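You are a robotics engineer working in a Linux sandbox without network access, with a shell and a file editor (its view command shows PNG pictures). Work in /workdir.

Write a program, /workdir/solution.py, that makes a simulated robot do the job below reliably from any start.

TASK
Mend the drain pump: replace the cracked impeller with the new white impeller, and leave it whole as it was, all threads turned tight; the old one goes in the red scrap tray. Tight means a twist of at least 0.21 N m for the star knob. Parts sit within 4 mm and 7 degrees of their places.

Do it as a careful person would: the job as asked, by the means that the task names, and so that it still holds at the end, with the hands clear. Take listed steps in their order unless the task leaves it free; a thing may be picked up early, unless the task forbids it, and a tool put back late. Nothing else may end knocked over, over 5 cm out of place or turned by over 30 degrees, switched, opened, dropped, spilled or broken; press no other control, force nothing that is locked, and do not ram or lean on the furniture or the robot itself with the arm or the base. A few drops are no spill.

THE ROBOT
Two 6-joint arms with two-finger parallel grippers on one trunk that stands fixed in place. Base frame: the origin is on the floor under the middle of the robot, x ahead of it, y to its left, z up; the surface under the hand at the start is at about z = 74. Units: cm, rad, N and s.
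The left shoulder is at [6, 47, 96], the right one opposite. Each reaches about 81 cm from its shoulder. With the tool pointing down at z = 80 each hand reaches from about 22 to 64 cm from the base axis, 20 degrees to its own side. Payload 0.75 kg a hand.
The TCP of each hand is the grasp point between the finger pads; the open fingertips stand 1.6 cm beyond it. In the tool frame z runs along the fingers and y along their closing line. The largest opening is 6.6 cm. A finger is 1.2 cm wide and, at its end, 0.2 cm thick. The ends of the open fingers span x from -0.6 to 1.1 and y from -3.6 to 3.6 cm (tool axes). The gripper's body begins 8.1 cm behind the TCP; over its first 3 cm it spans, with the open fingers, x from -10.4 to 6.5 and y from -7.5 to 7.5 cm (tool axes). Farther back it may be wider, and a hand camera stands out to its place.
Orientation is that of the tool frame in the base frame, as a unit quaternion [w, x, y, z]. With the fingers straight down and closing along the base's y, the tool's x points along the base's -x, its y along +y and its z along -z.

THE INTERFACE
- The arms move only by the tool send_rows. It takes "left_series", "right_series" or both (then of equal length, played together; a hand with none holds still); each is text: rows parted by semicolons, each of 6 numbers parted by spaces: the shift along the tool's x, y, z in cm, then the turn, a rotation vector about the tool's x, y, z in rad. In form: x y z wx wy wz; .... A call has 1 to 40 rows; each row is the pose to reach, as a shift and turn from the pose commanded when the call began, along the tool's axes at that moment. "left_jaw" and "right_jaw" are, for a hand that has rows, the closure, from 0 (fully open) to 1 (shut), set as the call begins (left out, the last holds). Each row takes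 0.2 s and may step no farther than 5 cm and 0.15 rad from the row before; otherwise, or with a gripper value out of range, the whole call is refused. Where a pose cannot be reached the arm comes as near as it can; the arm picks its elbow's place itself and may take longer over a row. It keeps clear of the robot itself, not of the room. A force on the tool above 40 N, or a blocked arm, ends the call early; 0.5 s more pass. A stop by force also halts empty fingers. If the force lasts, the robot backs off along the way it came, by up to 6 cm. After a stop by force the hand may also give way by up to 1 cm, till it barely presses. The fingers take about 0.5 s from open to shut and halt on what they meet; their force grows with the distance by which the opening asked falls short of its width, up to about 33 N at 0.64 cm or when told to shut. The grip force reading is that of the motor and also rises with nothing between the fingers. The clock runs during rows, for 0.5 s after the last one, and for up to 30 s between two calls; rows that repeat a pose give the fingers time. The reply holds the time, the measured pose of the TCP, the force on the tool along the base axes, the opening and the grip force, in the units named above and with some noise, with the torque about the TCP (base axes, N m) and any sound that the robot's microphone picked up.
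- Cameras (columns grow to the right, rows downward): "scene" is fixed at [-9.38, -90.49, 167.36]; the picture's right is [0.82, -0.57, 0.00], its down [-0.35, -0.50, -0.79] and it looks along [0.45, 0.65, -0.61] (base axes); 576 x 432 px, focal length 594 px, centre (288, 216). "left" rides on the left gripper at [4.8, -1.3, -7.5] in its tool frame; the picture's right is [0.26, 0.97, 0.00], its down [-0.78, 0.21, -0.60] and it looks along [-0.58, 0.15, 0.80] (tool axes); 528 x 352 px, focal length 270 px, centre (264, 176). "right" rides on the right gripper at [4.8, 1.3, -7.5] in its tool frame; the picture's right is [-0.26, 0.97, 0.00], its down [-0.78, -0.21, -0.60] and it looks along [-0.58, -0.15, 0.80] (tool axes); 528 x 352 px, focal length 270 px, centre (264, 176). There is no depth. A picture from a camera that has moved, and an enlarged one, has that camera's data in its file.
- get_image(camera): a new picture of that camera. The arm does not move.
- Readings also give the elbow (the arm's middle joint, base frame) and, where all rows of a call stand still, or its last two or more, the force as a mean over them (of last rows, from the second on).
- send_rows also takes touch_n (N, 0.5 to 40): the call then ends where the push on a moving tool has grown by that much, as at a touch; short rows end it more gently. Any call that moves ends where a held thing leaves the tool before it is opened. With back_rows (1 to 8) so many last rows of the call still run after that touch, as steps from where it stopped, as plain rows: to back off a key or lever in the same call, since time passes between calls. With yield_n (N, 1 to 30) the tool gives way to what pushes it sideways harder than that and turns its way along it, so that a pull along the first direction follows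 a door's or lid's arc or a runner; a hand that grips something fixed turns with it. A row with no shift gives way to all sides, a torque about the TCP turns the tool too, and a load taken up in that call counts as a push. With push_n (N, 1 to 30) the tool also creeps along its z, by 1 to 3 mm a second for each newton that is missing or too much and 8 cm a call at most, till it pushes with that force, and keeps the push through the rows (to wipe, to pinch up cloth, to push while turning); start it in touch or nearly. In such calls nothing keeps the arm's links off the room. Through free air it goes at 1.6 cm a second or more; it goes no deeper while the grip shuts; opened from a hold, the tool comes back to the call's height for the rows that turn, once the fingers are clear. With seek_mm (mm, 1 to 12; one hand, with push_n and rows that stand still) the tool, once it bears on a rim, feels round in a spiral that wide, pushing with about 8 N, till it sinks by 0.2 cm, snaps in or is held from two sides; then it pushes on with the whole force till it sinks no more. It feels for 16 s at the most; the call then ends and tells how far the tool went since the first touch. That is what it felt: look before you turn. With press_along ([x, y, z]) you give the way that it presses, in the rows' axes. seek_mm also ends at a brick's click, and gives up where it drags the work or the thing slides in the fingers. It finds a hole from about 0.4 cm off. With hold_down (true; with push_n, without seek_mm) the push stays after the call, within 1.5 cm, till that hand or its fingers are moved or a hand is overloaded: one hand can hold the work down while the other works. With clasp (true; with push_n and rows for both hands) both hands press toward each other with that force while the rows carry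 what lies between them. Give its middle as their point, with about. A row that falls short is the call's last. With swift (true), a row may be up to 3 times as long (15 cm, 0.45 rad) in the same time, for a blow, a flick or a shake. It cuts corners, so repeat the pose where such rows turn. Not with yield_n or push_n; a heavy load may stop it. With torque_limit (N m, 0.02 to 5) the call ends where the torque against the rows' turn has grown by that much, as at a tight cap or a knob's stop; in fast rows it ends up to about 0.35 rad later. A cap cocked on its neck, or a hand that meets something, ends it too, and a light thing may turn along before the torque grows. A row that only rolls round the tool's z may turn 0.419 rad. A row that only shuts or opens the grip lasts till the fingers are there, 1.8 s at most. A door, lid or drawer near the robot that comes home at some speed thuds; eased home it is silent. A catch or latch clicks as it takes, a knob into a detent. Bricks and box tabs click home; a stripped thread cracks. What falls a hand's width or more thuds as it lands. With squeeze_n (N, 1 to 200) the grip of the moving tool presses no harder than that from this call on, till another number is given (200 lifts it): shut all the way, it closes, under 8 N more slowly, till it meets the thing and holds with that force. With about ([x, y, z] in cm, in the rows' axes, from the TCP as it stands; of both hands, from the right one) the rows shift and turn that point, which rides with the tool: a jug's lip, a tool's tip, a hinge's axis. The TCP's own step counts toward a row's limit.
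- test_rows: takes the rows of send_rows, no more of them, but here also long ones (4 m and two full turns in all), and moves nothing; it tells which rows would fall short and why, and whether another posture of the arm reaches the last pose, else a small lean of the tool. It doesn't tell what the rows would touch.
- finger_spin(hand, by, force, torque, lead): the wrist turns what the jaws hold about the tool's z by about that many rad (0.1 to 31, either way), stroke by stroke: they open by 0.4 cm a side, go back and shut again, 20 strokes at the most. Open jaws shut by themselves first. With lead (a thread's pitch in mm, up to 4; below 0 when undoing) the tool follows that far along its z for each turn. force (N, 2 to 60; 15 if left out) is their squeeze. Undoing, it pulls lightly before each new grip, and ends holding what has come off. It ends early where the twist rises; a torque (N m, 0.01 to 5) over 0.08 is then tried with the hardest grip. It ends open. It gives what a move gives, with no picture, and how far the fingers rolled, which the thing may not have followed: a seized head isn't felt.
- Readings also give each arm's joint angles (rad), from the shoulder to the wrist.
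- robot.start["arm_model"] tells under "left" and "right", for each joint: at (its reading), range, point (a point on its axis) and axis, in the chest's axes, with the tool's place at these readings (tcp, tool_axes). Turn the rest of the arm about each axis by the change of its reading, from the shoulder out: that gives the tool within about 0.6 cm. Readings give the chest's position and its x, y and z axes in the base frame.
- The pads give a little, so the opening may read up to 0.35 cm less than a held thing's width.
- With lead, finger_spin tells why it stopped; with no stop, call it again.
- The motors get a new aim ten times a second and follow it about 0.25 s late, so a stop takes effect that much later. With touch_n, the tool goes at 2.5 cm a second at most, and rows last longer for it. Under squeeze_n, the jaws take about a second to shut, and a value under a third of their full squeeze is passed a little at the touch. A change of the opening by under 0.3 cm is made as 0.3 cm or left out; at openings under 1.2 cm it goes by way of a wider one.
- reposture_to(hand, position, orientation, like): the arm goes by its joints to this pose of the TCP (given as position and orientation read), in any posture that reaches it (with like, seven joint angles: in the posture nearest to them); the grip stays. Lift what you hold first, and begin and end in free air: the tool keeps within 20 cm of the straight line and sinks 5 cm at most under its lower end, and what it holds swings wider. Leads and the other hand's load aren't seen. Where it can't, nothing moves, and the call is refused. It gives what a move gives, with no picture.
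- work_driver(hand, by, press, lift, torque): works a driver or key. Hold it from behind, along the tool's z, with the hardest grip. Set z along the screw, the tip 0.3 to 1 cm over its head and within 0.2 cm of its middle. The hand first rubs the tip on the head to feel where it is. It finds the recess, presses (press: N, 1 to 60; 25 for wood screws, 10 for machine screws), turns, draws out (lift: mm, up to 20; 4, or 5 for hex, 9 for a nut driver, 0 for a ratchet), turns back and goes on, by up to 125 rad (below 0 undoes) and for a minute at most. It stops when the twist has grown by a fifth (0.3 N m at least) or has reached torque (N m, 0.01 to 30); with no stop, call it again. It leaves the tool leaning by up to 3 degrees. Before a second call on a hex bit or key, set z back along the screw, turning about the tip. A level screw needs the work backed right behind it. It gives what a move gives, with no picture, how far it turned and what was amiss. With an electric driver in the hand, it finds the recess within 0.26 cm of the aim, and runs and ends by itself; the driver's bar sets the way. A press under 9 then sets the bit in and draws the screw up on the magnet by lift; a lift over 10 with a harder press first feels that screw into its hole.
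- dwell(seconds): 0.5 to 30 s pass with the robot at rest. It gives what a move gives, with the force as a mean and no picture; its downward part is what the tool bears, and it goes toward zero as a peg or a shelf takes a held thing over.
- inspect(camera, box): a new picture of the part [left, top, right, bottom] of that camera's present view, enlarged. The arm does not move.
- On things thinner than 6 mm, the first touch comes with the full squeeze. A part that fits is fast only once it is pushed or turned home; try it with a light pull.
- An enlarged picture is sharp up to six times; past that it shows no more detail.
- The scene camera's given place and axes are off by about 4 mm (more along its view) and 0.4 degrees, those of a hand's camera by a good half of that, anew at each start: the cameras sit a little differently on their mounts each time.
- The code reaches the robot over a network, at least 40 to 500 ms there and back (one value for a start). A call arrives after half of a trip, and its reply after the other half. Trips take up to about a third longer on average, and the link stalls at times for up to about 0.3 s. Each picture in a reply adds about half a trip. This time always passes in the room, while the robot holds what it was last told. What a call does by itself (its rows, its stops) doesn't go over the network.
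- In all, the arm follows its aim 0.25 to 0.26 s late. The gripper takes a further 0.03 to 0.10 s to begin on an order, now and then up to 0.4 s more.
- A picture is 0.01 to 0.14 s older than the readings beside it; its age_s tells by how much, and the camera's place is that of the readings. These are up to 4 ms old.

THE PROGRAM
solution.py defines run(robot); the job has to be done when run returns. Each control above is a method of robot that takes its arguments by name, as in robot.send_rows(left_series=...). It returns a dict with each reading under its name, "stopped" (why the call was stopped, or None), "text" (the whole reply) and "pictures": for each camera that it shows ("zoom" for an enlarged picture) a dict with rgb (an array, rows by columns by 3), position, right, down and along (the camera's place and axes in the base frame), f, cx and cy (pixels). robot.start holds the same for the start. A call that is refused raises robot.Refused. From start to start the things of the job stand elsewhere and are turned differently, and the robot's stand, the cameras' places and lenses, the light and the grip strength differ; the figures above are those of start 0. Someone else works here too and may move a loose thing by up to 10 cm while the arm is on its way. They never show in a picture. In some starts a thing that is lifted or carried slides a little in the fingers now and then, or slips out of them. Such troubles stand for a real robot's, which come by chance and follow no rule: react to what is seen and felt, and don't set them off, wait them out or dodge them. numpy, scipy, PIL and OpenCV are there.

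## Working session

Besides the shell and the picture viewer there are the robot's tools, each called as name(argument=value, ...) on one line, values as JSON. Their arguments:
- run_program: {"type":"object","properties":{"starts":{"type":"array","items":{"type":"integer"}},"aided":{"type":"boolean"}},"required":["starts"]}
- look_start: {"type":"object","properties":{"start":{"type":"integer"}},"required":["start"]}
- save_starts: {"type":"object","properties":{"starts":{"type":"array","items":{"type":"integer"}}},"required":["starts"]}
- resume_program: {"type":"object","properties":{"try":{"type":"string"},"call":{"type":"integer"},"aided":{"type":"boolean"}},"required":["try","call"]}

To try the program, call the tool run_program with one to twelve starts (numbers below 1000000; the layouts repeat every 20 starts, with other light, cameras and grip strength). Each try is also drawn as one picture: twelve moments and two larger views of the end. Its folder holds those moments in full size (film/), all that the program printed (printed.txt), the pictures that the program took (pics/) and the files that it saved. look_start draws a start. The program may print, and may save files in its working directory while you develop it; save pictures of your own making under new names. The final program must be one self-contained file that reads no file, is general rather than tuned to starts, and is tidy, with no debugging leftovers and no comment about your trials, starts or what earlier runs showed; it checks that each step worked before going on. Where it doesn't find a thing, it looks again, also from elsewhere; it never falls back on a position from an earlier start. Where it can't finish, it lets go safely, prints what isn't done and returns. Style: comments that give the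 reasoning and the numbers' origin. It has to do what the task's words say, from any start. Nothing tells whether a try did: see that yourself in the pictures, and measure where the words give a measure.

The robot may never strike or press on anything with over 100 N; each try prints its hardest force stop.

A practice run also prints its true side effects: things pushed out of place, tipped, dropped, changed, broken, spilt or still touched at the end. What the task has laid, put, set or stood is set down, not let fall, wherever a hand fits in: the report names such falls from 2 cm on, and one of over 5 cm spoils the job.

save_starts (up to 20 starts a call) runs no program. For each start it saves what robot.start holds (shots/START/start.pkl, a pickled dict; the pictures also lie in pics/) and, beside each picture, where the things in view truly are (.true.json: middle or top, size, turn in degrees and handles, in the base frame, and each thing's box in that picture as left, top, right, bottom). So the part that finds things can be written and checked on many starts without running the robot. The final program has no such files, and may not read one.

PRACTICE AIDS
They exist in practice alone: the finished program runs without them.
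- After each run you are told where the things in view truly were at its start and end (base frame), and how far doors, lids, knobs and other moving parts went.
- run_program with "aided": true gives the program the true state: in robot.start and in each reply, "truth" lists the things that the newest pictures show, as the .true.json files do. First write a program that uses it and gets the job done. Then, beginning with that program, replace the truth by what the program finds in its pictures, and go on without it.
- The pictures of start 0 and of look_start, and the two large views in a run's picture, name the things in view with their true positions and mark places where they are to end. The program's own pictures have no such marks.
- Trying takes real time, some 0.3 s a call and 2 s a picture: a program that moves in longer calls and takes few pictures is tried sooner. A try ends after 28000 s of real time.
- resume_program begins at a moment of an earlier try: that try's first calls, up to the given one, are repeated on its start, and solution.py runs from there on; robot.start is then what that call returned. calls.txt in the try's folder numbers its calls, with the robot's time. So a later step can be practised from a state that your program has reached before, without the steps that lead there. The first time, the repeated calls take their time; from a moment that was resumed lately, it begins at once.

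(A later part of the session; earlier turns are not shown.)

```bash
cd /workdir && ls && wc -l src/*.py && cat src/a_geom.py src/b_view.py
```

```text
G.pkl
G2.pkl
G3.pkl
__pycache__
base0.py
base5.py
dev.py
devtail.py
devtail_old.py
ed.py
exp1.py
exp10.py
exp11.py
exp12.py
exp13.py
exp14.py
exp15.py
exp2.py
exp3.py
exp4.py
exp5.py
exp6.py
exp7.py
exp8.py
exp9.py
fits.pkl
g1.py
g2.py
g3.py
g4.py
g5.py
g6.py
g7.py
h1.py
k1.py
k2.py
k3.py
k4.py
m0.png
m1.png
mk.sh
mont.py
o1.py
off.py
old_d_hand.py
pics
q1.py
runs
s1.py
s2.py
s3.py
sh.py
shots
solution.py
src
src_v1
src_v2
src_v3
src_v4
start0
t1.py
t2.py
t3.py
t4.py
t5.py
t6.py
t7.py
t8.py
top.py
vt.py
ways0.pkl
ways1.pkl
x1.py
x2.py
xdrop.py
xprobe.py
  187 src/a_geom.py
  214 src/b_view.py
  136 src/c_parts.py
  344 src/d_hand.py
  875 src/e_job.py
 1756 total
from contextlib import suppress
from copy import copy
from dataclasses import dataclass
from functools import partial

import cv2
import numpy as np
from scipy.spatial.transform import Rotation

# ---------------------------------------------------------------------------
# Poses: 4 x 4 matrices, lengths in cm.
# ---------------------------------------------------------------------------

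UP = np.array([0.0, 0.0, 1.0])


def turn(vector):
    return cv2.Rodrigues(np.asarray(vector, float))[0]


def turn_vector(matrix):
    return Rotation.from_matrix(matrix[:3, :3]).as_rotvec()


def pose(place=(0, 0, 0), axes=None):
    result = np.eye(4)
    result[:3, 3] = place
    if axes is not None:
        result[:3, :3] = axes
    return result


def standing(place, yaw=0.0):
    return pose(place, turn([0, 0, yaw]))


def nudge(six):
    """The pose for a shift and a rotation vector."""
    return pose(six[:3], turn(six[3:]))


def as_six(matrix):
    return np.r_[matrix[:3, 3], turn_vector(matrix)]


def inverse(matrix):
    return pose(-matrix[:3, :3].T @ matrix[:3, 3], matrix[:3, :3].T)


def carry(matrix, points):
    return np.asarray(points, float) @ matrix[:3, :3].T + matrix[:3, 3]


def shifted(matrix, shift):
    return pose(matrix[:3, 3] + shift, matrix[:3, :3])


def norm(vectors):
    return np.linalg.norm(vectors, axis=-1)


def unit(vectors):
    return vectors / (norm(vectors)[..., None] + 1e-12)


def yaw_of(matrix):
    return np.arctan2(matrix[1, 0] - matrix[0, 1], matrix[0, 0] + matrix[1, 1])


def tilt_of(matrix):
    return np.arccos(np.clip(matrix[2, 2], -1, 1))


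def variance(spreads):
    return np.diag(np.square(spreads, dtype=float))


def wrap(angle, period=2 * np.pi):
    return (angle + period / 2) % period - period / 2


# ---------------------------------------------------------------------------
# Shapes: convex solids that hide what is behind them, and edges to look for.
# ---------------------------------------------------------------------------

def ring(radius, z, x=0.0, y=0.0, count=32):
    angles = np.arange(count) * 2 * np.pi / count
    return np.c_[x + radius * np.cos(angles), y + radius * np.sin(angles), np.full(count, z)]


def arc(radius, start, end, x=0.0, y=0.0, count=5):
    angles = np.linspace(start, end, count)
    return np.c_[x + radius * np.cos(angles), y + radius * np.sin(angles)]


def loop(corners):
    return np.stack([corners, np.roll(corners, -1, 0)], 1)


def line(*corners):
    corners = np.array(corners, float)
    return np.stack([corners[:-1], corners[1:]], 1)


class Solid:
    """The body between two like outlines. `show` names the edges that a picture
    shows: l(ow outline), h(igh outline), s(ides; of a round body its two flanks)."""

    def __init__(self, low, high, show="lhs", round_=False):
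        self.low, self.high = np.asarray(low, float), np.asarray(high, float)
        self.show, self.round = show, round_
        middle = (self.low.mean(0) + self.high.mean(0)) / 2
        along = np.roll(self.low + self.high, -1, 0) - self.low - self.high
        cap = np.cross(along[0], along[len(along) // 4 or 1])
        normals = unit(np.vstack([np.cross(along, self.high - self.low), cap, cap]))
        anchors = np.vstack([self.low, self.low[0], self.high[0]])
        normals *= np.sign(((anchors - middle) * normals).sum(1))[:, None]
        self.normals, self.offsets = normals, (normals * anchors).sum(1)
        self.corners = np.vstack([self.low, self.high])
        self.middle, self.reach = middle, norm(self.corners - middle).max()

    def edges(self, eye):
        found = [loop(outline) for key, outline in (("l", self.low), ("h", self.high))
                 if key in self.show]
        if "s" in self.show:
            sides = np.stack([self.low, self.high], 1)
            if self.round:
                facing = self.normals[:-2] @ eye > self.offsets[:-2]
                sides = sides[facing != np.roll(facing, 1)]
            found.append(sides)
        return np.concatenate(found) if found else np.zeros((0, 2, 3))

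    def hides(self, eye, points):
        """Which points lie in or behind it; it is shaved by 0.15 mm to spare its own edges."""
        rays = points - eye
        share = np.clip(rays @ (self.middle - eye) / (rays * rays).sum(1), 0, 1)
        near = np.flatnonzero(norm(eye + share[:, None] * rays - self.middle) < self.reach)
        slope = rays[near] @ self.normals.T
        cut = (self.offsets - 0.015 - self.normals @ eye) / np.where(slope == 0, 1e-12, slope)
        enter = np.where(slope < 0, cut, 0).max(1, initial=0)
        leave = np.where(slope >= 0, cut, 1).min(1, initial=1)
        hidden = np.zeros(len(points), bool)
        hidden[near] = enter < leave
        return hidden


def drum(radius, z0, z1, x=0.0, y=0.0, top_radius=None, show="lhs"):
    return Solid(ring(radius, z0, x, y), ring(top_radius or radius, z1, x, y), show, True)


def block(x0, x1, y0, y1, z0, z1, show="lhs"):
    corners = np.array([[x0, y0], [x1, y0], [x1, y1], [x0, y1]])
    return Solid(np.c_[corners, [z0] * 4], np.c_[corners, [z1] * 4], show)


def placed(solid, matrix):
    return Solid(carry(matrix, solid.low), carry(matrix, solid.high), solid.show, solid.round)


class Shape:
    """Solids, and further edges (bores, ribs) that belong to none of them."""

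    def __init__(self, solids, marks=()):
        self.solids, self.marks = list(solids), list(marks)

    def edges(self, eye):
        return np.concatenate([solid.edges(eye) for solid in self.solids] + self.marks)

    def hides(self, eye, points):
        hidden = np.zeros(len(points), bool)
        for solid in self.solids:
            hidden |= solid.hides(eye, points)
        return hidden

    def corners(self):
        return np.vstack([solid.corners for solid in self.solids] + [mark[:, 0] for mark in self.marks])

    def distance(self, points):
        """How far each point is outside it at least; below 0 inside."""
        return np.min([(points @ solid.normals.T - solid.offsets).max(1) for solid in self.solids], 0)

    def at(self, matrix):
        return Shape([placed(solid, matrix) for solid in self.solids],
                     [carry(matrix, mark) for mark in self.marks])

    def __add__(self, other):
        return Shape(self.solids + other.solids, self.marks + other.marks)


# ---------------------------------------------------------------------------
# Pictures: fitting a shape's edges to the edges in a picture.
# ---------------------------------------------------------------------------

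def lookup(image, spots):
    """Values between pixels; a pixel's middle lies at +0.5."""
    flat = (spots.reshape(-1, 2) - 0.5).astype(np.float32)
    count = len(flat)
    grid = np.resize(flat, (-(-count // 512) or 1, 512, 2))
    values = cv2.remap(image, grid, None, cv2.INTER_LINEAR, borderMode=cv2.BORDER_CONSTANT)
    return values.reshape((-1,) + image.shape[2:])[:count].reshape(spots.shape[:-1] + image.shape[2:])


def square(steps):
    """A level grid of points."""
    x, y = np.meshgrid(steps, steps)
    return np.c_[x.ravel(), y.ravel(), np.zeros(x.size)]


def distinct(spots, cell):
    """The indices of one spot for each cell of so many pixels. Edges that run together in a
    picture, as the guard's bars do edge-on, must score only once."""
    return np.sort(np.unique(spots // cell @ [1, 9999], return_index=True)[1])


def likeliest(scored, count):
    """The best few of these scored poses; the bare table scores under 0.1."""
    return [where for score, where in sorted(scored, key=lambda entry: -entry[0])[:count] if score > 0.1]


class View:
    """One picture. Things are placed in its camera's frame (x right, y down, z ahead)."""

    def __init__(self, picture):
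        self.rgb = np.asarray(picture["rgb"], np.uint8)
        self.focal = float(picture["f"])
        self.centre = np.array([picture["cx"], picture["cy"]], float)
        self.size = np.array(self.rgb.shape[1::-1])
        axes = np.array([picture["right"], picture["down"], picture["along"]], float).T
        self.given = pose(picture["position"], Rotation.from_matrix(axes).as_matrix())
        self.blocked = np.zeros(self.rgb.shape[:2], np.float32)
        # The square root of the brightness lifts the edges between dark parts.
        self.tone = np.sqrt(self.rgb.astype(np.float32) + 12) * 22
        self.fields = {}

    def project(self, points):
        return self.centre + self.focal * points[..., :2] / np.maximum(points[..., 2:], 0.3)

    def rays(self, spots):
        flat = (np.asarray(spots, float) - self.centre) / self.focal
        return np.concatenate([flat, np.ones(flat.shape[:-1] + (1,))], -1)

    def without(self, bodies):
        """The same picture with these convex bodies blanked out; each is given by its corners."""
        view, mask = copy(self), np.zeros(self.blocked.shape, np.uint8)
        for corners in bodies:
            spots = np.clip(self.project(corners) - 0.5, -9999, 9999)
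            cv2.fillConvexPoly(mask, cv2.convexHull(np.round(spots).astype(np.int32)), 1)
        margin = 2 * int(self.focal / 100 + 0.5) + 1
        view.blocked, view.fields = np.maximum(self.blocked, cv2.dilate(mask, np.ones((margin, margin)))), {}
        return view

    def usable(self, spots):
        inside = ((spots > 3) & (spots < self.size - 3)).all(-1)
        return inside & (lookup(self.blocked, spots) < 0.1)

    def colours(self, points):
        """The colours at those of these points that the picture shows."""
        spots = self.project(points)
        return lookup(self.rgb, spots[self.usable(spots)]).astype(float).reshape(-1, 3)

    def edge_field(self, blur):
        """Per pixel, the cosine and sine of twice the edge's normal, times a strength that
        levels off at 1: a faint, true edge then counts nearly like a bright one."""
        if blur not in self.fields:
            soft = cv2.GaussianBlur(self.tone, (0, 0), 0.9)
            gx, gy = cv2.Sobel(soft, -1, 1, 0) / 8, cv2.Sobel(soft, -1, 0, 1) / 8
            power = (gx * gx + gy * gy).mean(2)
            field = np.dstack([(gx * gx - gy * gy).mean(2), 2 * (gx * gy).mean(2)])
            field = field / (power + 16)[..., None] * (self.blocked < 0.1)[..., None]
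            self.fields[blur] = cv2.GaussianBlur(field, (0, 0), blur) * np.float32(max(1, blur / 1.5))
        return self.fields[blur]

    def outline(self, shape, where, others=(), spacing=3.0, margin=0):
        """Points on the shape's visible edges, in its own frame, with the edges' directions.
        With a margin, also those behind the fingers or that many pixels outside the picture."""
        eye = inverse(where)[:3, 3]
        edges = shape.edges(eye)
        ends = carry(where, edges)
        lengths = norm(np.diff(self.project(ends), axis=1))[:, 0] * (ends[..., 2].min(1) > 1)
        bounds = np.r_[0, np.cumsum(np.minimum(lengths, 1500))]
        stations = np.arange(spacing / 2, bounds[-1], spacing)
        index = np.searchsorted(bounds, stations) - 1
        share = (stations - bounds[index]) / np.diff(bounds)[index]
        runs = edges[index, 1] - edges[index, 0]
        points = edges[index, 0] + share[:, None] * runs
        spots = self.project(carry(where, points))
        keep = (np.abs(spots - self.centre) < self.size / 2 + margin).all(1) if margin else self.usable(spots)
        points, runs = points[keep], runs[keep]
        keep = ~shape.hides(eye, points)
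        for other, other_where in others:
            back = inverse(other_where)
            keep &= ~other.hides(back[:3, 3], carry(back @ where, points))
        return points[keep], unit(runs[keep])

    def spots_and_normals(self, where, points, runs):
        spots = self.project(carry(where, points))
        along = unit(self.project(carry(where, points + 0.02 * runs)) - spots)
        return spots, along[..., ::-1] * [1, -1]

    def agreement(self, spots, normals, blur):
        """Per spot, how well an edge of the picture runs that way (-1 to 1)."""
        field = lookup(self.edge_field(blur), spots)
        nx, ny = normals[..., 0], normals[..., 1]
        return field[..., 0] * (nx * nx - ny * ny) + field[..., 1] * 2 * nx * ny

    def likeness(self, shape, where, others=()):
        """A quick score for one pose."""
        points, runs = self.outline(shape, where, others, spacing=6)
        return self.agreement(*self.spots_and_normals(where, points, runs), 2.0).sum() if len(points) else 0

    def best_shift(self, shape, where, shifts, others=()):
        """The score and the pose at the likeliest of these shifts, which must be so small
        that the outline hardly changes."""
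        points, runs = self.outline(shape, where, others, spacing=4, margin=30)
        if len(points) < 15:
            return -1, where
        keep = distinct(self.project(carry(where, points)), 3)
        keep = keep[::len(keep) // 100 + 1]
        points, runs = points[keep], runs[keep]
        spots = self.project(carry(where, points) + shifts[:, None])
        scores = self.agreement(spots, self.spots_and_normals(where, points, runs)[1], 2.0).mean(1)
        return scores.max(), shifted(where, shifts[scores.argmax()])

    def search(self, shape, camera, middle, radius, postures, others=(), count=4):
        """The likeliest few poses of a shape that lies level with `middle`, within `radius`
        of it, in one of `postures` (poses about that point). `camera` is in the base frame.
        Each tile of 8 cm has its own say, so that clutter in one can't outvote the rest."""
        world, found = inverse(camera), []
        tiles = int(np.ceil(radius / 4))
        half = radius / tiles
        for tile in square(np.arange(1 - tiles, tiles, 2) * half) + middle:
            seen = carry(world, tile)
            if tiles > 1 and (np.abs(self.project(seen) - self.centre) > self.size * 0.7).any():
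                continue
            step = 2.0 * max(seen[2], 10) / self.focal
            shifts = square(np.arange(-(half // step), half // step + 1) * step) @ world[:3, :3].T
            found += likeliest([self.best_shift(shape, world @ shifted(posture, tile), shifts, others)
                                for posture in postures], count)
        return found

    def nearest_edges(self, spots, normals, width):
        """Per spot, the distance along its normal to the likeliest edge, and a weight."""
        steps = np.arange(-np.ceil(2 * width + 2), np.ceil(2 * width + 2) + 0.1, 0.5)
        across = spots[:, None] + steps[None, :, None] * normals[:, None]
        along = (normals[:, ::-1] * [1, -1])[:, None]
        profile = sum(lookup(self.tone, across + k * along) for k in (-1.5, -0.5, 0.5, 1.5)) / 4
        slope = np.zeros(profile.shape[:2])
        slope[:, 2:-2] = norm(profile[:, 4:] + profile[:, 3:-1] - profile[:, 1:-3] - profile[:, :-4]) / 5.2
        before, here, after = slope[:, 2:-4], slope[:, 3:-3], slope[:, 4:-2]
        strength = here ** 2 / (here ** 2 + 25) * ((here > before) & (here >= after))
        strength *= self.usable(across[:, 3:-3])
        # A sharpened picture has faint echoes beside each true edge.
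        strength *= np.minimum(1, 2 * here / (cv2.dilate(here, np.ones((1, 11))) + 1e-6)) ** 2
        best = np.argmax(strength * np.exp(-0.5 * (steps[3:-3] / width) ** 2), 1)
        pick = np.arange(len(spots)), best
        bend = np.minimum(before[pick] - 2 * here[pick] + after[pick], -1e-6)
        fine = np.clip(0.25 * (before[pick] - after[pick]) / bend, -0.25, 0.25)
        return steps[3:-3][best] + fine, strength[pick]

    def fit(self, shape, where, spread, others=(), widths=(4, 2.5, 1.5, 1, 1), prior=None):
        """Refines a shape's pose. `spread` is how far the pose may be off `prior` along and
        about the shape's own axes (six standard deviations, or their covariance)."""
        spread = np.asarray(spread, float)
        stiffness = np.diag(spread ** -2) if spread.ndim == 1 else np.linalg.inv(spread)
        prior = where if prior is None else prior
        for width in widths:
            points, runs = self.outline(shape, where, others)
            if len(points) < 8:
                return Fit(where, np.zeros((6, 6)), 0.0, 0)
            spots, normals = self.spots_and_normals(where, points, runs)
            distance, strength = self.nearest_edges(spots, normals, width)
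            goals = spots + distance[:, None] * normals
            for _ in range(4):
                seen = carry(where, points)
                miss = ((goals - self.project(seen)) * normals).sum(1)
                pull = np.c_[normals, -(normals * seen[:, :2]).sum(1) / seen[:, 2]]
                pull = (pull * self.focal / seen[:, 2:]) @ where[:3, :3]
                rows = np.c_[pull, np.cross(points, pull)]
                # Neighbouring points err alike, so each counts as good to 1.5 px only.
                weight = strength / (1 + (miss / (0.7 * width)) ** 2) ** 2 / 1.5 ** 2
                information = rows.T @ (rows * weight[:, None])
                off = as_six(inverse(prior) @ where)
                step = np.linalg.solve(information + stiffness, rows.T @ (weight * miss) - stiffness @ off)
                where = where @ nudge(step)
        hits = (strength * (np.abs(miss) < 1.2))[distinct(spots, 2)]
        return Fit(where, information, hits.mean(), len(hits))


class Fit:
    """A pose in the camera's frame, how firmly the picture pins it, which share of the
    outline was found, and how many points the outline had."""

    def __init__(self, where, information, share, count):
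        self.where, self.information, self.share, self.count = where, information, share, count

    def merit(self):
        return self.share ** 2 * self.count

    def weight(self, spread):
        """The inverse of the sum of its own covariance and `spread`."""
        return np.linalg.solve(np.eye(6) + self.information @ spread, self.information)
```

```bash
cd /workdir && cat src/c_parts.py
```

```text
# ---------------------------------------------------------------------------
# The fingers and the parts. All sizes were measured in pictures.
# ---------------------------------------------------------------------------

def finger_edges(gap):
    """The outline of the two finger blades, in the tool frame."""
    marks = []
    for side in (-1, 1):
        y = gap / 2
        marks.append(line([1.585, side * (y + 1.753), -2.0], [0.842, side * (y + 0.243), 1.58]))
        marks.append(line([0.842, side * y, 1.58], [-0.115, side * y, 1.58],
                          [-1.755, side * (y + 0.449), -3.0]))
    return Shape([], marks)


def finger_solids(gap):
    """The corners of each finger's blade and knuckle, in the tool frame."""
    blade = [[0.84, 0, 1.58], [-0.115, 0, 1.58], [-2.5, 0.65, -5.0], [0.0, 5.0, -5.0],
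             [2.2, 3.0, -5.0], [0.84, 0.24, 1.58]]
    knuckle = [[2.6, 0.5, -4.6], [2.95, 2.4, -4.85], [2.9, 2.8, -5.6], [0.0, 5.0, -5.5],
               [-2.5, 0.65, -5.5], [2.6, 0.5, -5.8]]
    return [(np.array(piece) + [0, gap / 2, 0]) * [1, side, 1] for side in (-1, 1) for piece in (blade, knuckle)]


def gripper_points(gap):
    """Points on the gripper's face and along its fingers, and the berth that each one needs."""
    face = square(np.linspace(-1, 1, 11)) * [8.45, 7.5, 0] + [-1.95, 0, -8.1]
    fingers = [[x, side * (gap / 2 + y), 1.6 - up] for up in (0, 1.5, 3, 5) for side in (-1, 1)
               for x in (-0.2 - 0.33 * up, 0.9 + 0.21 * up) for y in (0, 0.25 + 0.42 * up)]
    return np.vstack([face, fingers]), np.r_[np.full(len(face), 1.5), np.zeros(len(fingers))]


# The pump's frame lies on the table under the shaft, x away from the outlet, y along the
# studs. Each loose part's frame lies in the middle of its underside.
STUD_Y, FLANGE_Z, EAR_Z = 5.7, 5.3, 5.95


def flange(z):
    """The flange's outline: a disc with two round-cornered arms for the studs."""
    half = np.vstack([arc(3.71, -1.285, 1.285, count=15), arc(0.7, 0, np.pi / 2, 0.33, 6.04),
                      arc(0.7, np.pi / 2, np.pi, -0.33, 6.04)])
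    return loop(np.c_[np.vstack([half, -half]), np.full(2 * len(half), z)])


def star(z):
    """The knob's outline: six lobes, one of them on its x axis."""
    angles = np.radians([0, 7, 13, 21, 30, 39, 47, 53])
    radii = np.tile([1.58, 1.56, 1.40, 1.25, 1.21, 1.25, 1.40, 1.56], 6)
    angles = (angles + np.arange(6)[:, None] * np.pi / 3).ravel()
    return loop(np.c_[radii * np.cos(angles), radii * np.sin(angles), np.full(48, z)])


def bar_edge(x):
    """One side of one of the guard's five bars."""
    y = np.sqrt(2.24 ** 2 - x ** 2)
    return line([x, -y, 2.9], [x, y, 2.9])


MOTOR = Shape([block(-5.78, 5.78, -7.48, 7.48, 0, 0.58, "h"),           # plate
               block(-2.17, 5.0, -3.23, 3.23, 0.6, 3.7, "ls"),          # core
               block(-4.55, -2.17, -2.1, 2.1, 0.9, 3.75, "h"),          # coil
               drum(3.71, 4.5, FLANGE_Z, show="s"), block(-0.9, 0.9, -6.5, 6.5, 4.5, FLANGE_Z, ""),
               drum(0.3, FLANGE_Z, 6.89, y=-STUD_Y, show="hs"),
               drum(0.3, FLANGE_Z, 6.89, y=STUD_Y, show="hs")],
              [flange(4.5), flange(FLANGE_Z), loop(ring(2.93, FLANGE_Z)), loop(ring(2.75, 5.8))])
HOUSING_SHAPE = Shape([drum(3.41, 0, 3.38), drum(3.41, 3.38, 3.9, top_radius=3.11, show="hs"),
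                       drum(1.4, 3.9, 6.6), block(-0.98, 0.98, -6.7, 6.7, 0.05, 0.62),
                       placed(drum(1.0, 3.0, 6.22), pose([0, 0, 1.98], turn([0, -np.pi / 2, 0])))],
                      [loop(ring(1.06, 6.6)), loop(ring(0.38, 0.62, y=-STUD_Y)),
                       loop(ring(0.38, 0.62, y=STUD_Y))])
KNOB_STEM = Shape([drum(0.88, 0, 1.8), drum(0.8, 1.8, 3.87, show="s"), drum(1.3, 3.89, 5.06, show="")])
KNOB_SHAPE = KNOB_STEM + Shape([drum(0.36, 3.89, 5.06, x, y, show="s") for x, y, _ in ring(1.22, 0, count=6)],
                               [star(3.87), star(5.08), loop(ring(0.33, 0))])
GUARD_SHAPE = Shape([drum(2.555, 0, 2.9)], [loop(ring(2.24, 0)), loop(ring(2.24, 2.9))]
                    + [bar_edge(0.8 * bar + side) for bar in range(-2, 3) for side in (-0.2, 0.2)])
IMPELLER_SHAPE = Shape([drum(1.905, 0, 0.3), drum(0.675, 0.3, 1.9)]
                       + [placed(block(0.675, 1.89, -0.145, 0.145, 0.3, 1.69),
                                 standing([0, 0, 0], vane * np.pi / 2)) for vane in range(4)])


@dataclass(eq=False)
class Part:
    name: str
    shape: Shape
    period: float       # the turn after which it looks the same
    seat: np.ndarray    # its pose on the pump
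    grip: float         # the TCP's height over its underside
    width: float        # across that grip
    opening: float      # of the jaws on the way to it
    squeeze: float
    room: tuple         # half the length and breadth that it and the fingers need on the table
    entry: float = 0    # how far over the seat it meets the stud, shaft or ring that guides it
    rest: float = 0     # how far over the seat it then stays until it is pressed or turned
    hue: tuple = (0, np.inf)    # the range of blue over red
    skin: tuple = ()    # radius and height of circles on it that have this hue
    lies: tuple = ()    # how it may lie after a fall, by its convex hull: the tilt, the spin about
    #                     its own axis, and the height and width at which it can then be gripped

    def postures(self, tilt, spin):
        """Its poses all round when it lies like that on the origin."""
        axes = turn([0, tilt, 0]) @ turn([0, 0, spin])
        corners = self.shape.corners() @ axes.T
        middle = np.r_[(corners.min(0) + corners.max(0))[:2] / 2 * (tilt > 0), corners[:, 2].min()]
        period = 2 * np.pi if 0 < tilt < np.pi else self.period
        return [standing([0, 0, 0], yaw) @ pose(-middle, axes) for yaw in np.arange(0, period - 0.01, np.pi / 12)]

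    def has_its_hue(self, view, where):
        """True also if none of its skin shows."""
        points = np.vstack([np.zeros((0, 3))] + [ring(*circle, count=16) for circle in self.skin])
        colours = view.colours(carry(where, points[~self.shape.hides(inverse(where)[:3, 3], points)]))
        return len(colours) < 3 or self.hue[0] < np.median(colours[:, 2] / (colours[:, 0] + 1)) < self.hue[1]


# Blue over red is 0.4 to 0.75 on brass and the old impeller, 0.9 to 1 on white, over 1.2 on the guard.
BROWN, WHITE, BLUE = (0, 0.84), (0.8, 1.2), (1.05, np.inf)
PUMP = Part("pump", MOTOR, 2 * np.pi, pose(), grip=11.2, width=2.8, opening=4.6, squeeze=200, room=(6.3, 8))
KNOBS = [Part(name, KNOB_SHAPE, np.pi / 3, pose([0, y, EAR_Z]), grip=5.15, width=3.16, opening=4.2,
              squeeze=15, room=(4, 4), entry=1.05, rest=0.6, hue=BROWN, skin=((0.89, 0.6), (0.89, 1.2)),
              lies=((1.43, np.pi / 6, 4.47, 3.16), (np.pi, 0, 1.0, 1.76)))
         for name, y in (("first knob", -STUD_Y), ("second knob", STUD_Y))]
HOUSING = Part("housing", HOUSING_SHAPE, 2 * np.pi, pose([0, 0, FLANGE_Z]), grip=5.9, width=2.8, opening=4.6,
               squeeze=25, room=(7, 7.5), entry=1.7, hue=WHITE, skin=((2.3, 3.91), (3.42, 2.0)),
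               lies=((np.pi, 0, 5.7, 2.8), *((tilt, side * spin, 5.7, 2.8) for side in (-1, 1)
                                             for tilt, spin in ((2.22, 2.23), (2.13, 0.72), (1.57, 0.3)))))
GUARD = Part("lint guard", GUARD_SHAPE, np.pi, pose([0, 0, FLANGE_Z]), grip=2.6, width=5.1, opening=6.6,
             squeeze=12, room=(4.5, 5.5), entry=0.5, hue=BLUE, skin=((2.56, 1.5), (2.4, 2.91), (2.4, -0.01)),
             lies=((np.pi, 0, 1.0, 5.1), *((np.pi / 2, spin, 1.6, 5.1) for spin in np.arange(0, 3, np.pi / 6))))
OLD, NEW = (Part(name, IMPELLER_SHAPE, np.pi / 2, pose([0, 0, 5.6]), grip=2.05, width=3.8, opening=5.0,
                 squeeze=200, room=(4, 4), entry=1.4, rest=0.2, hue=hue,
                 skin=((0.3, 1.91), (0.68, 1.2), (1.3, -0.01)),
                 lies=((1.89, np.pi / 4, 0.4, 3.8), (np.pi, 0, 0.4, 3.8),
                       *((0.45, spin, 1.0, 3.8) for spin in (0, 0.5, 1))))
            for name, hue in (("cracked impeller", BROWN), ("white impeller", WHITE)))
PARTS = (PUMP, *KNOBS, HOUSING, GUARD, OLD, NEW)
```

```bash
cd /workdir && cat src/d_hand.py
```

```text
# ---------------------------------------------------------------------------
# A hand: where it truly is, and how to get it to a pose in spite of friction.
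# ---------------------------------------------------------------------------

DOWN = np.diag([-1.0, 1.0, -1.0])       # fingers down, closing along the base's y
JOINTS = [0, 1, 3, 4, 5, 6]             # the third of the seven readings is always 0
OPEN = 6.6
# What is learnt from pictures, with its spread before the first: six joint offsets, a shift
# of the base, the camera's seat, and the part of the joint offsets that passes with a move
# (the readings come in steps of 0.0015 rad).
OFFSETS, SHIFT, SEAT, PASSING = slice(0, 6), slice(6, 9), slice(9, 15), slice(15, 21)
PASSING_SPREAD = 0.0009
FIRST_SPREAD = np.r_[0.03, 0.02, 0.02, 0.05, 0.05, 0.06, [0.6] * 3,
                     0.06, 0.04, 0.08, [0.004] * 3, [PASSING_SPREAD] * 6]
# A joint rests short of its command by its sag, plus or minus its friction (rad), and each
# new command misses by some jitter. These are first guesses; every move refines them.
SAG = np.array([0.0, -0.017, -0.008, 0.0, 0.0, 0.0])
FRICTION = np.array([0.004, 0.011, 0.006, 0.001, 0.001, 0.004])
JITTER = np.array([0.0015, 0.002, 0.002, 0.002, 0.003, 0.003])
STIFFNESS = np.array([110, 235, 205, 53, 85, 25]) * 100.0   # N cm per rad, from the force readings
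NEAR_X = 24.5   # nearer the robot than this, an upright gripper meets the trunk
SEEN = 0.5      # a true fit finds 0.6 to 0.9 of an outline, a chance fit under 0.4


def off_trunk(place):
    """The lean that keeps the gripper's body and its camera's view clear of the trunk."""
    return nudge([0, 0, 0, 0, np.clip((NEAR_X - place[0]) / 10, 0, 0.42), 0])


class Setback(Exception):
    """A step went wrong in a way that a fresh look and a new attempt may mend."""


class Hand:
    def __init__(self, robot, side):
        self.robot, self.side = robot, side
        model, chest = robot.start["arm_model"][side], robot.start["chest position"]
        self.zero = np.array(model["at"])[JOINTS]
        self.pivots = np.array(model["point"])[JOINTS] + chest
        self.axes = unit(np.array(model["axis"])[JOINTS])
        self.rest = pose(np.add(model["tcp"], chest),
                         Rotation.from_matrix(np.array(model["tool_axes"]).T).as_matrix())
        self.shoulder = self.pivots[1]
        self.errors, self.doubt = np.zeros(21), np.diag(FIRST_SPREAD ** 2)
        self.things = {}
        self.lag = np.c_[SAG, FRICTION]
        self.lag_doubt = np.array([np.diag([0.005, friction / 3]) ** 2 for friction in FRICTION])
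        self.joints, self.pushing, self.heard = self.zero, False, ""
        self.part = self.hold = None    # what it holds, and that thing's pose in the camera's frame
        self.gripped = OPEN
        self.read(robot.start)
        self.aim = self.forward(self.joints)
        # The camera sits a little off its given place; the fingers in its picture tell by how much.
        view, fingers = View(robot.start["pictures"][side]), finger_edges(self.gap)
        given = inverse(view.given) @ self.aim
        fits = [view.fit(fingers, shifted(given, shift + [0, 0, depth]), [0.25, 0.25, 0.4] + [0.003] * 3,
                         widths=(8, 5, 3, 2, 1, 1), prior=given)
                for shift in square(np.linspace(-0.4, 0.4, 5)) for depth in (-0.9, 0, 0.9)]
        self.seat = max(fits, key=lambda fit: fit.share).where

    # -- kinematics

    def chain(self, joints):
        """The tool's pose for these joint angles, and its Jacobian in the base's axes."""
        moved, axes, pivots = np.eye(4), [], []
        for axis, pivot, angle in zip(self.axes, self.pivots, joints - self.zero):
            axes.append(moved[:3, :3] @ axis)
            pivots.append(carry(moved, pivot))
            rotation = turn(axis * angle)
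            moved = moved @ pose(pivot - rotation @ pivot, rotation)
        tool = moved @ self.rest
        return tool, np.c_[np.cross(axes, tool[:3, 3] - pivots), axes].T

    def forward(self, joints):
        return self.chain(joints)[0]

    def tool(self, errors=None):
        """Where the tool truly is, as far as the pictures have told."""
        errors = self.errors if errors is None else errors
        return shifted(self.forward(self.joints + errors[OFFSETS] + errors[PASSING]), errors[SHIFT])

    def tool_in_camera(self, errors=None):
        return self.seat @ nudge((self.errors if errors is None else errors)[SEAT])

    def camera(self, errors=None):
        return self.tool(errors) @ inverse(self.tool_in_camera(errors))

    def backward(self, goal):
        """The joint angles for a pose, elbow up."""
        joints = self.joints
        for _ in range(60):
            tool, jacobian = self.chain(joints)
            miss = np.r_[goal[:3, 3] - tool[:3, 3], turn_vector(goal[:3, :3] @ tool[:3, :3].T)]
            step = np.linalg.solve(jacobian, miss)
            joints = joints + step * min(1, 0.3 / (np.abs(step).max() + 1e-9))
            joints[2] = max(joints[2], 0.3)     # the elbow is straight at 0.2
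            joints[4] = max(joints[4], 0.1)     # and the wrist at 0
            if np.abs(step).max() < 1e-5:
                break
        return joints

    def joints_for(self, goal):
        """The readings at which the tool truly has this pose."""
        joints = self.backward(shifted(goal, -self.errors[SHIFT])) - self.errors[OFFSETS] - self.errors[PASSING]
        joints[5] = np.clip(wrap(joints[5]), -3.0, 3.0)
        return joints

    def reaches(self, goal):
        """Whether the arm takes this pose well inside its joints' ranges, its wrist bent, and
        with 2 cm to spare to the robot's trunk."""
        joints = self.joints_for(goal)
        miss = as_six(inverse(self.forward(joints + self.errors[OFFSETS])) @ shifted(goal, -self.errors[SHIFT]))
        if norm(miss) > 0.3 or joints[2] < 0.5 or abs(joints[3]) > 1.6 or not 0.35 < joints[4] < 2.05:
            return False
        aims = [self.forward(between) for between in np.linspace(self.joints, joints, 20)]
        rows = self.rows_to(aims + [shifted(aims[-1], [-2, 0, 0])])
        for before, row in zip(rows[:, 3:], rows[1:, 3:]):
            if norm(row - before) > np.pi:      # past half a turn a rotation vector flips over
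                row -= 2 * np.pi * unit(row)
        return "fall short" not in self.robot.test_rows(**self.series(rows))["text"]

    def bearing(self, place):
        return np.arctan2(*(place - self.shoulder)[1::-1])

    def lean_needed(self, place):
        """The least lean at which the tool reaches this place. The wrist is 20 cm behind the
        TCP; of the 60.6 cm to the wrist 58 are used, as the joints jitter near full stretch."""
        offset = place - self.shoulder - self.errors[SHIFT]
        leans = np.arange(0, 1.2, 0.005)
        stretch = np.hypot(norm(offset[:2]) - 20 * np.sin(leans), offset[2] + 20 * np.cos(leans))
        return leans[np.argmax(stretch <= max(58, stretch.min()))]

    def pointing(self, place, yaw=None, lean=0.0):
        """A tool pose with the fingers down, leaning away from the shoulder by `lean` or as
        much more as it takes. Without a yaw they close across the line to the shoulder."""
        place = np.asarray(place, float)
        bearing = self.bearing(place)
        lean = max(lean, self.lean_needed(place))
        tip = turn(lean * np.array([np.sin(bearing), -np.cos(bearing), 0]))
        return pose(place, tip @ turn([0, 0, bearing if yaw is None else yaw]) @ DOWN)

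    def facing(self, place, distance, twist=0.0, lean=0.0):
        """A tool pose that shows this place from that distance, above the fingers in the picture."""
        spot = carry(inverse(self.seat), [0, -0.3 * distance, distance])
        goal = self.pointing(place + distance * UP)
        for _ in range(4):
            goal = self.pointing(place - goal[:3, :3] @ spot, self.bearing(place) + twist, lean) @ off_trunk(place)
        return goal

    # -- readings and pictures

    def read(self, reply):
        joints = np.array(reply[self.side + "_joint angles"])[JOINTS]
        moved = np.abs(joints - self.joints)
        keep, fresh = np.ones(len(self.errors)), np.zeros(len(self.errors))
        keep[PASSING] = np.exp(-np.minimum(moved / 0.02, 2))
        fresh[PASSING] = (1 - keep[PASSING] ** 2) * PASSING_SPREAD ** 2
        fresh[OFFSETS] = 0.002 ** 2 * moved[:5].sum()       # the links bend with the posture
        self.errors = self.errors * keep
        self.doubt = self.doubt * np.outer(keep, keep) + np.diag(fresh)
        self.joints, self.reply = joints, reply
        self.gap = reply[self.side + "_finger_gap"]
        self.force = np.array(reply[self.side + "_force"])
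        self.twist = reply[self.side + "_moment"][2]
        self.heard += "".join(line for line in reply["text"].splitlines() if line.startswith("heard"))

    def look(self):
        view = View(self.robot.get_image(camera=self.side)["pictures"][self.side])
        return view.without([carry(self.tool_in_camera(), corners) for corners in finger_solids(self.gap)])

    def note(self, name, where, spread):
        """Puts a thing into the filter, or puts it there anew, with six standard deviations."""
        if name in self.things:
            slot = self.things[name][1]
        else:
            slot = slice(len(self.errors), len(self.errors) + 6)
            self.errors, self.doubt = np.pad(self.errors, (0, 6)), np.pad(self.doubt, (0, 6))
        self.things[name] = where, slot
        self.errors[slot] = self.doubt[slot] = self.doubt[:, slot] = 0
        self.loosen(name, spread)

    def loosen(self, name, spread):
        """The thing may have moved by this much."""
        slot = self.things[name][1]
        self.doubt[slot, slot] += np.diag(np.square(spread))

    def where(self, name, errors=None):
        start, slot = self.things[name]
        return start @ nudge((self.errors if errors is None else errors)[slot])

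    def expect(self, name):
        """Where a thing should appear, how that hangs on the filter's errors, and how far off
        it may be. The shapes are right to about 0.2 mm and 0.1 degrees, so it is never less."""
        def seen(errors):
            return inverse(self.camera(errors)) @ self.where(name, errors)
        where, slopes = seen(self.errors), np.zeros((6, len(self.errors)))
        for index in np.r_[:21, self.things[name][1]]:
            errors = self.errors.copy()
            errors[index] += 1e-5
            slopes[:, index] = as_six(inverse(where) @ seen(errors)) / 1e-5
        return where, slopes, slopes @ self.doubt @ slopes.T + variance([0.02] * 3 + [0.002] * 3)

    def observe(self, view, name, shape, others=(), drift=0.6):
        """Finds a noted thing near where it should appear, and makes one Kalman step on it.
        It may have been shoved by about `drift` cm. Tells whether it was there."""
        where, _, spread = self.expect(name)
        loose = spread + variance([drift, drift, 0, 0, 0, drift / 8])
        thing, swing = self.where(name), min(int(25 * np.sqrt(loose[5, 5]) - 1), 5)
        postures = [pose(axes=turn([0, 0, 0.1 * step]) @ thing[:3, :3]) for step in range(-swing, swing + 1)]
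        radius = min(2 * np.sqrt(loose[0, 0] + loose[1, 1]), 4)
        starts = view.search(shape, self.camera(), thing[:3, 3], radius, postures, others, 2)
        fit = max((view.fit(shape, start, loose, others, prior=where) for start in starts + [where]),
                  key=Fit.merit)
        if fit.share < SEEN or fit.count < 40:
            return False
        off = as_six(inverse(where) @ fit.where)
        if off @ fit.weight(spread) @ off > 30:     # too far off for the arm to be the cause
            self.loosen(name, np.abs(off) * [1, 1, 0, 0, 0, 1])
        where, slopes, spread = self.expect(name)
        fit = view.fit(shape, fit.where, spread, others, (1.5, 1, 1), where)
        gain = self.doubt @ slopes.T
        self.errors = self.errors + gain @ np.linalg.solve(spread, as_six(inverse(where) @ fit.where))
        doubt = self.doubt - gain @ fit.weight(spread) @ gain.T
        self.doubt = (doubt + doubt.T) / 2      # or rounding errors build up
        return True

    def load(self):
        """What it holds, as something that hides things in a picture."""
        return [] if self.part is None else [(self.part.shape, self.hold)]

    def held(self):
        return self.camera() @ self.hold

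    def has_lost(self):
        return self.part is not None and self.gap < self.gripped - 0.9

    def bringing(self, where):
        """The tool pose at which the held thing has this pose."""
        return where @ inverse(self.hold) @ self.tool_in_camera()

    # -- moving

    def rows_to(self, aims):
        return np.round([as_six(inverse(self.aim) @ aim) for aim in aims], 5)

    def series(self, rows):
        return {self.side + "_series": ";".join(" ".join(f"{x:.5f}" for x in row) for row in rows)}

    def send(self, aims, jaw=None, **options):
        """Plays a list of commanded poses. Tells whether the torque limit ended them."""
        rows = self.rows_to(aims)
        if jaw is not None:
            options[self.side + "_jaw"] = float(np.clip(1 - jaw / OPEN, 0, 1))
        self.read(self.robot.send_rows(**self.series(rows), **options))
        self.aim = self.aim @ nudge(rows[-1])
        stopped = self.reply["stopped"]
        if stopped or "out of reach" in self.reply["text"]:
            self.resync()
        if self.has_lost():
            raise Setback(f"the {self.part.name} slipped out of the fingers")
        if stopped and not ("torque_limit" in options and "torque" in stopped):
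            raise Setback(stopped)
        return bool(stopped)

    def resync(self):
        """Makes the commanded pose known again: only reposture_to takes an absolute one."""
        self.aim, self.pushing = self.forward(self.joints + self.lag_at(self.joints)[0]), False
        x, y, z, w = Rotation.from_matrix(self.aim[:3, :3]).as_quat().tolist()
        try:
            self.read(self.robot.reposture_to(hand=self.side, position=self.aim[:3, 3].tolist(),
                                              orientation=[w, x, y, z]))
        except self.robot.Refused:
            self.aim = self.forward(self.joints)

    def move(self, goal, jaw=None, speed=4.0, push=None):
        """One straight move, `speed` cm a row at most. Each joint's command leads it by its
        friction from the first row on, and drops back at the end so that it doesn't creep.
        With `push` (N, base axes) the move ends in touch, bearing on the work with that force."""
        start, end = self.joints, self.joints_for(goal)
        side = np.clip((end - start) / 0.003, -1, 1)
        sag, friction = self.lag_at(end)
        begin = self.backward(self.aim) if self.pushing else start + sag + side * friction
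        finish = end + sag + side * friction
        if push is not None:
            finish += push @ self.chain(end)[1][:3] / STIFFNESS
        free, self.pushing = push is None and not self.pushing, np.any(push)
        first, last = self.forward(begin), self.forward(finish)
        turning = max(norm(self.chain(begin + share * (finish - begin))[1][3:] @ (finish - begin))
                      for share in (0, 0.5, 1))
        count = int(1.5 * max(norm(last[:3, 3] - first[:3, 3]) / speed, turning / 0.13)) + 1
        aims = [first]
        for share in np.arange(1, count + 1) / count:
            share = share ** 2 * (3 - 2 * share)
            aims.append(pose(first[:3, 3] + share * (last[:3, 3] - first[:3, 3]),
                             self.forward(begin + share * (finish - begin))[:3, :3]))
        aims += [last] * 3 + [self.forward(finish - side * friction)]
        for index in range(0, len(aims), 40):
            self.send(aims[index:index + 40], jaw)
        swing = np.abs(end - start)[1:3].sum()
        self.lag_doubt[:, 0, 0] += (0.008 * swing * FRICTION / FRICTION.max()) ** 2 + 0.0005 ** 2
        if free:
            self.learn_lag(side, end - self.joints)

    def lag_at(self, joints):
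        """Sag and friction; the shoulder's grow with the reach, and are noted as at 44 cm."""
        reach = norm((carry(self.forward(joints), [0, 0, -12]) - self.shoulder)[:2])
        return self.lag.T * [1, reach / 44, 1, 1, 1, 1]

    def learn_lag(self, side, miss):
        """One Kalman step per joint on its sag and its friction."""
        for joint in range(6):
            slope, doubt = np.array([1, side[joint]]), self.lag_doubt[joint]
            # A joint that had no way to go tells little: it may rest anywhere in its friction.
            noise = JITTER[joint] ** 2 + ((1 - abs(side[joint])) * FRICTION[joint]) ** 2
            gain = doubt @ slope / (slope @ doubt @ slope + noise)
            self.lag[joint] += gain * np.clip(miss[joint], -0.02, 0.02)
            self.lag_doubt[joint] = doubt - np.outer(gain, slope @ doubt) + np.diag([0, FRICTION[joint] / 15]) ** 2

    def settle(self, goal, within=0.1, tries=4, **options):
        """Moves until the tool is within so many cm (and a tenth as many rad) of the goal."""
        for _ in range(tries):
            self.move(goal, **options)
            miss = as_six(inverse(self.tool()) @ goal)
            if norm(miss[:3]) < within and norm(miss[3:]) < within / 10:
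                return

    def roll(self, angle, jaw=None, wait=0, step=0.4, **options):
        """Gives the jaws `wait` rows, then rolls the tool about its own axis."""
        count = int(np.ceil(abs(angle) / step))
        rolled = [self.aim @ standing([0, 0, 0], angle * (row + 1) / count) for row in range(count)]
        return self.send([self.aim] * wait + rolled + rolled[-1:] * 2, jaw, **options)

    def shut(self, part, squeeze=None, width=None):
        """Grips a part. The pads give, so the opening reads up to 0.35 cm under its width."""
        self.send([self.aim] * 6, 0, squeeze_n=squeeze or part.squeeze)
        self.gripped = self.gap
        if not -0.45 < self.gap - (width or part.width) < 0.2:
            raise Setback(f"the fingers stand {self.gap} cm apart at the {part.name}")

    def open(self, opening):
        self.part = None
        self.send([self.aim] * 4, opening)
```

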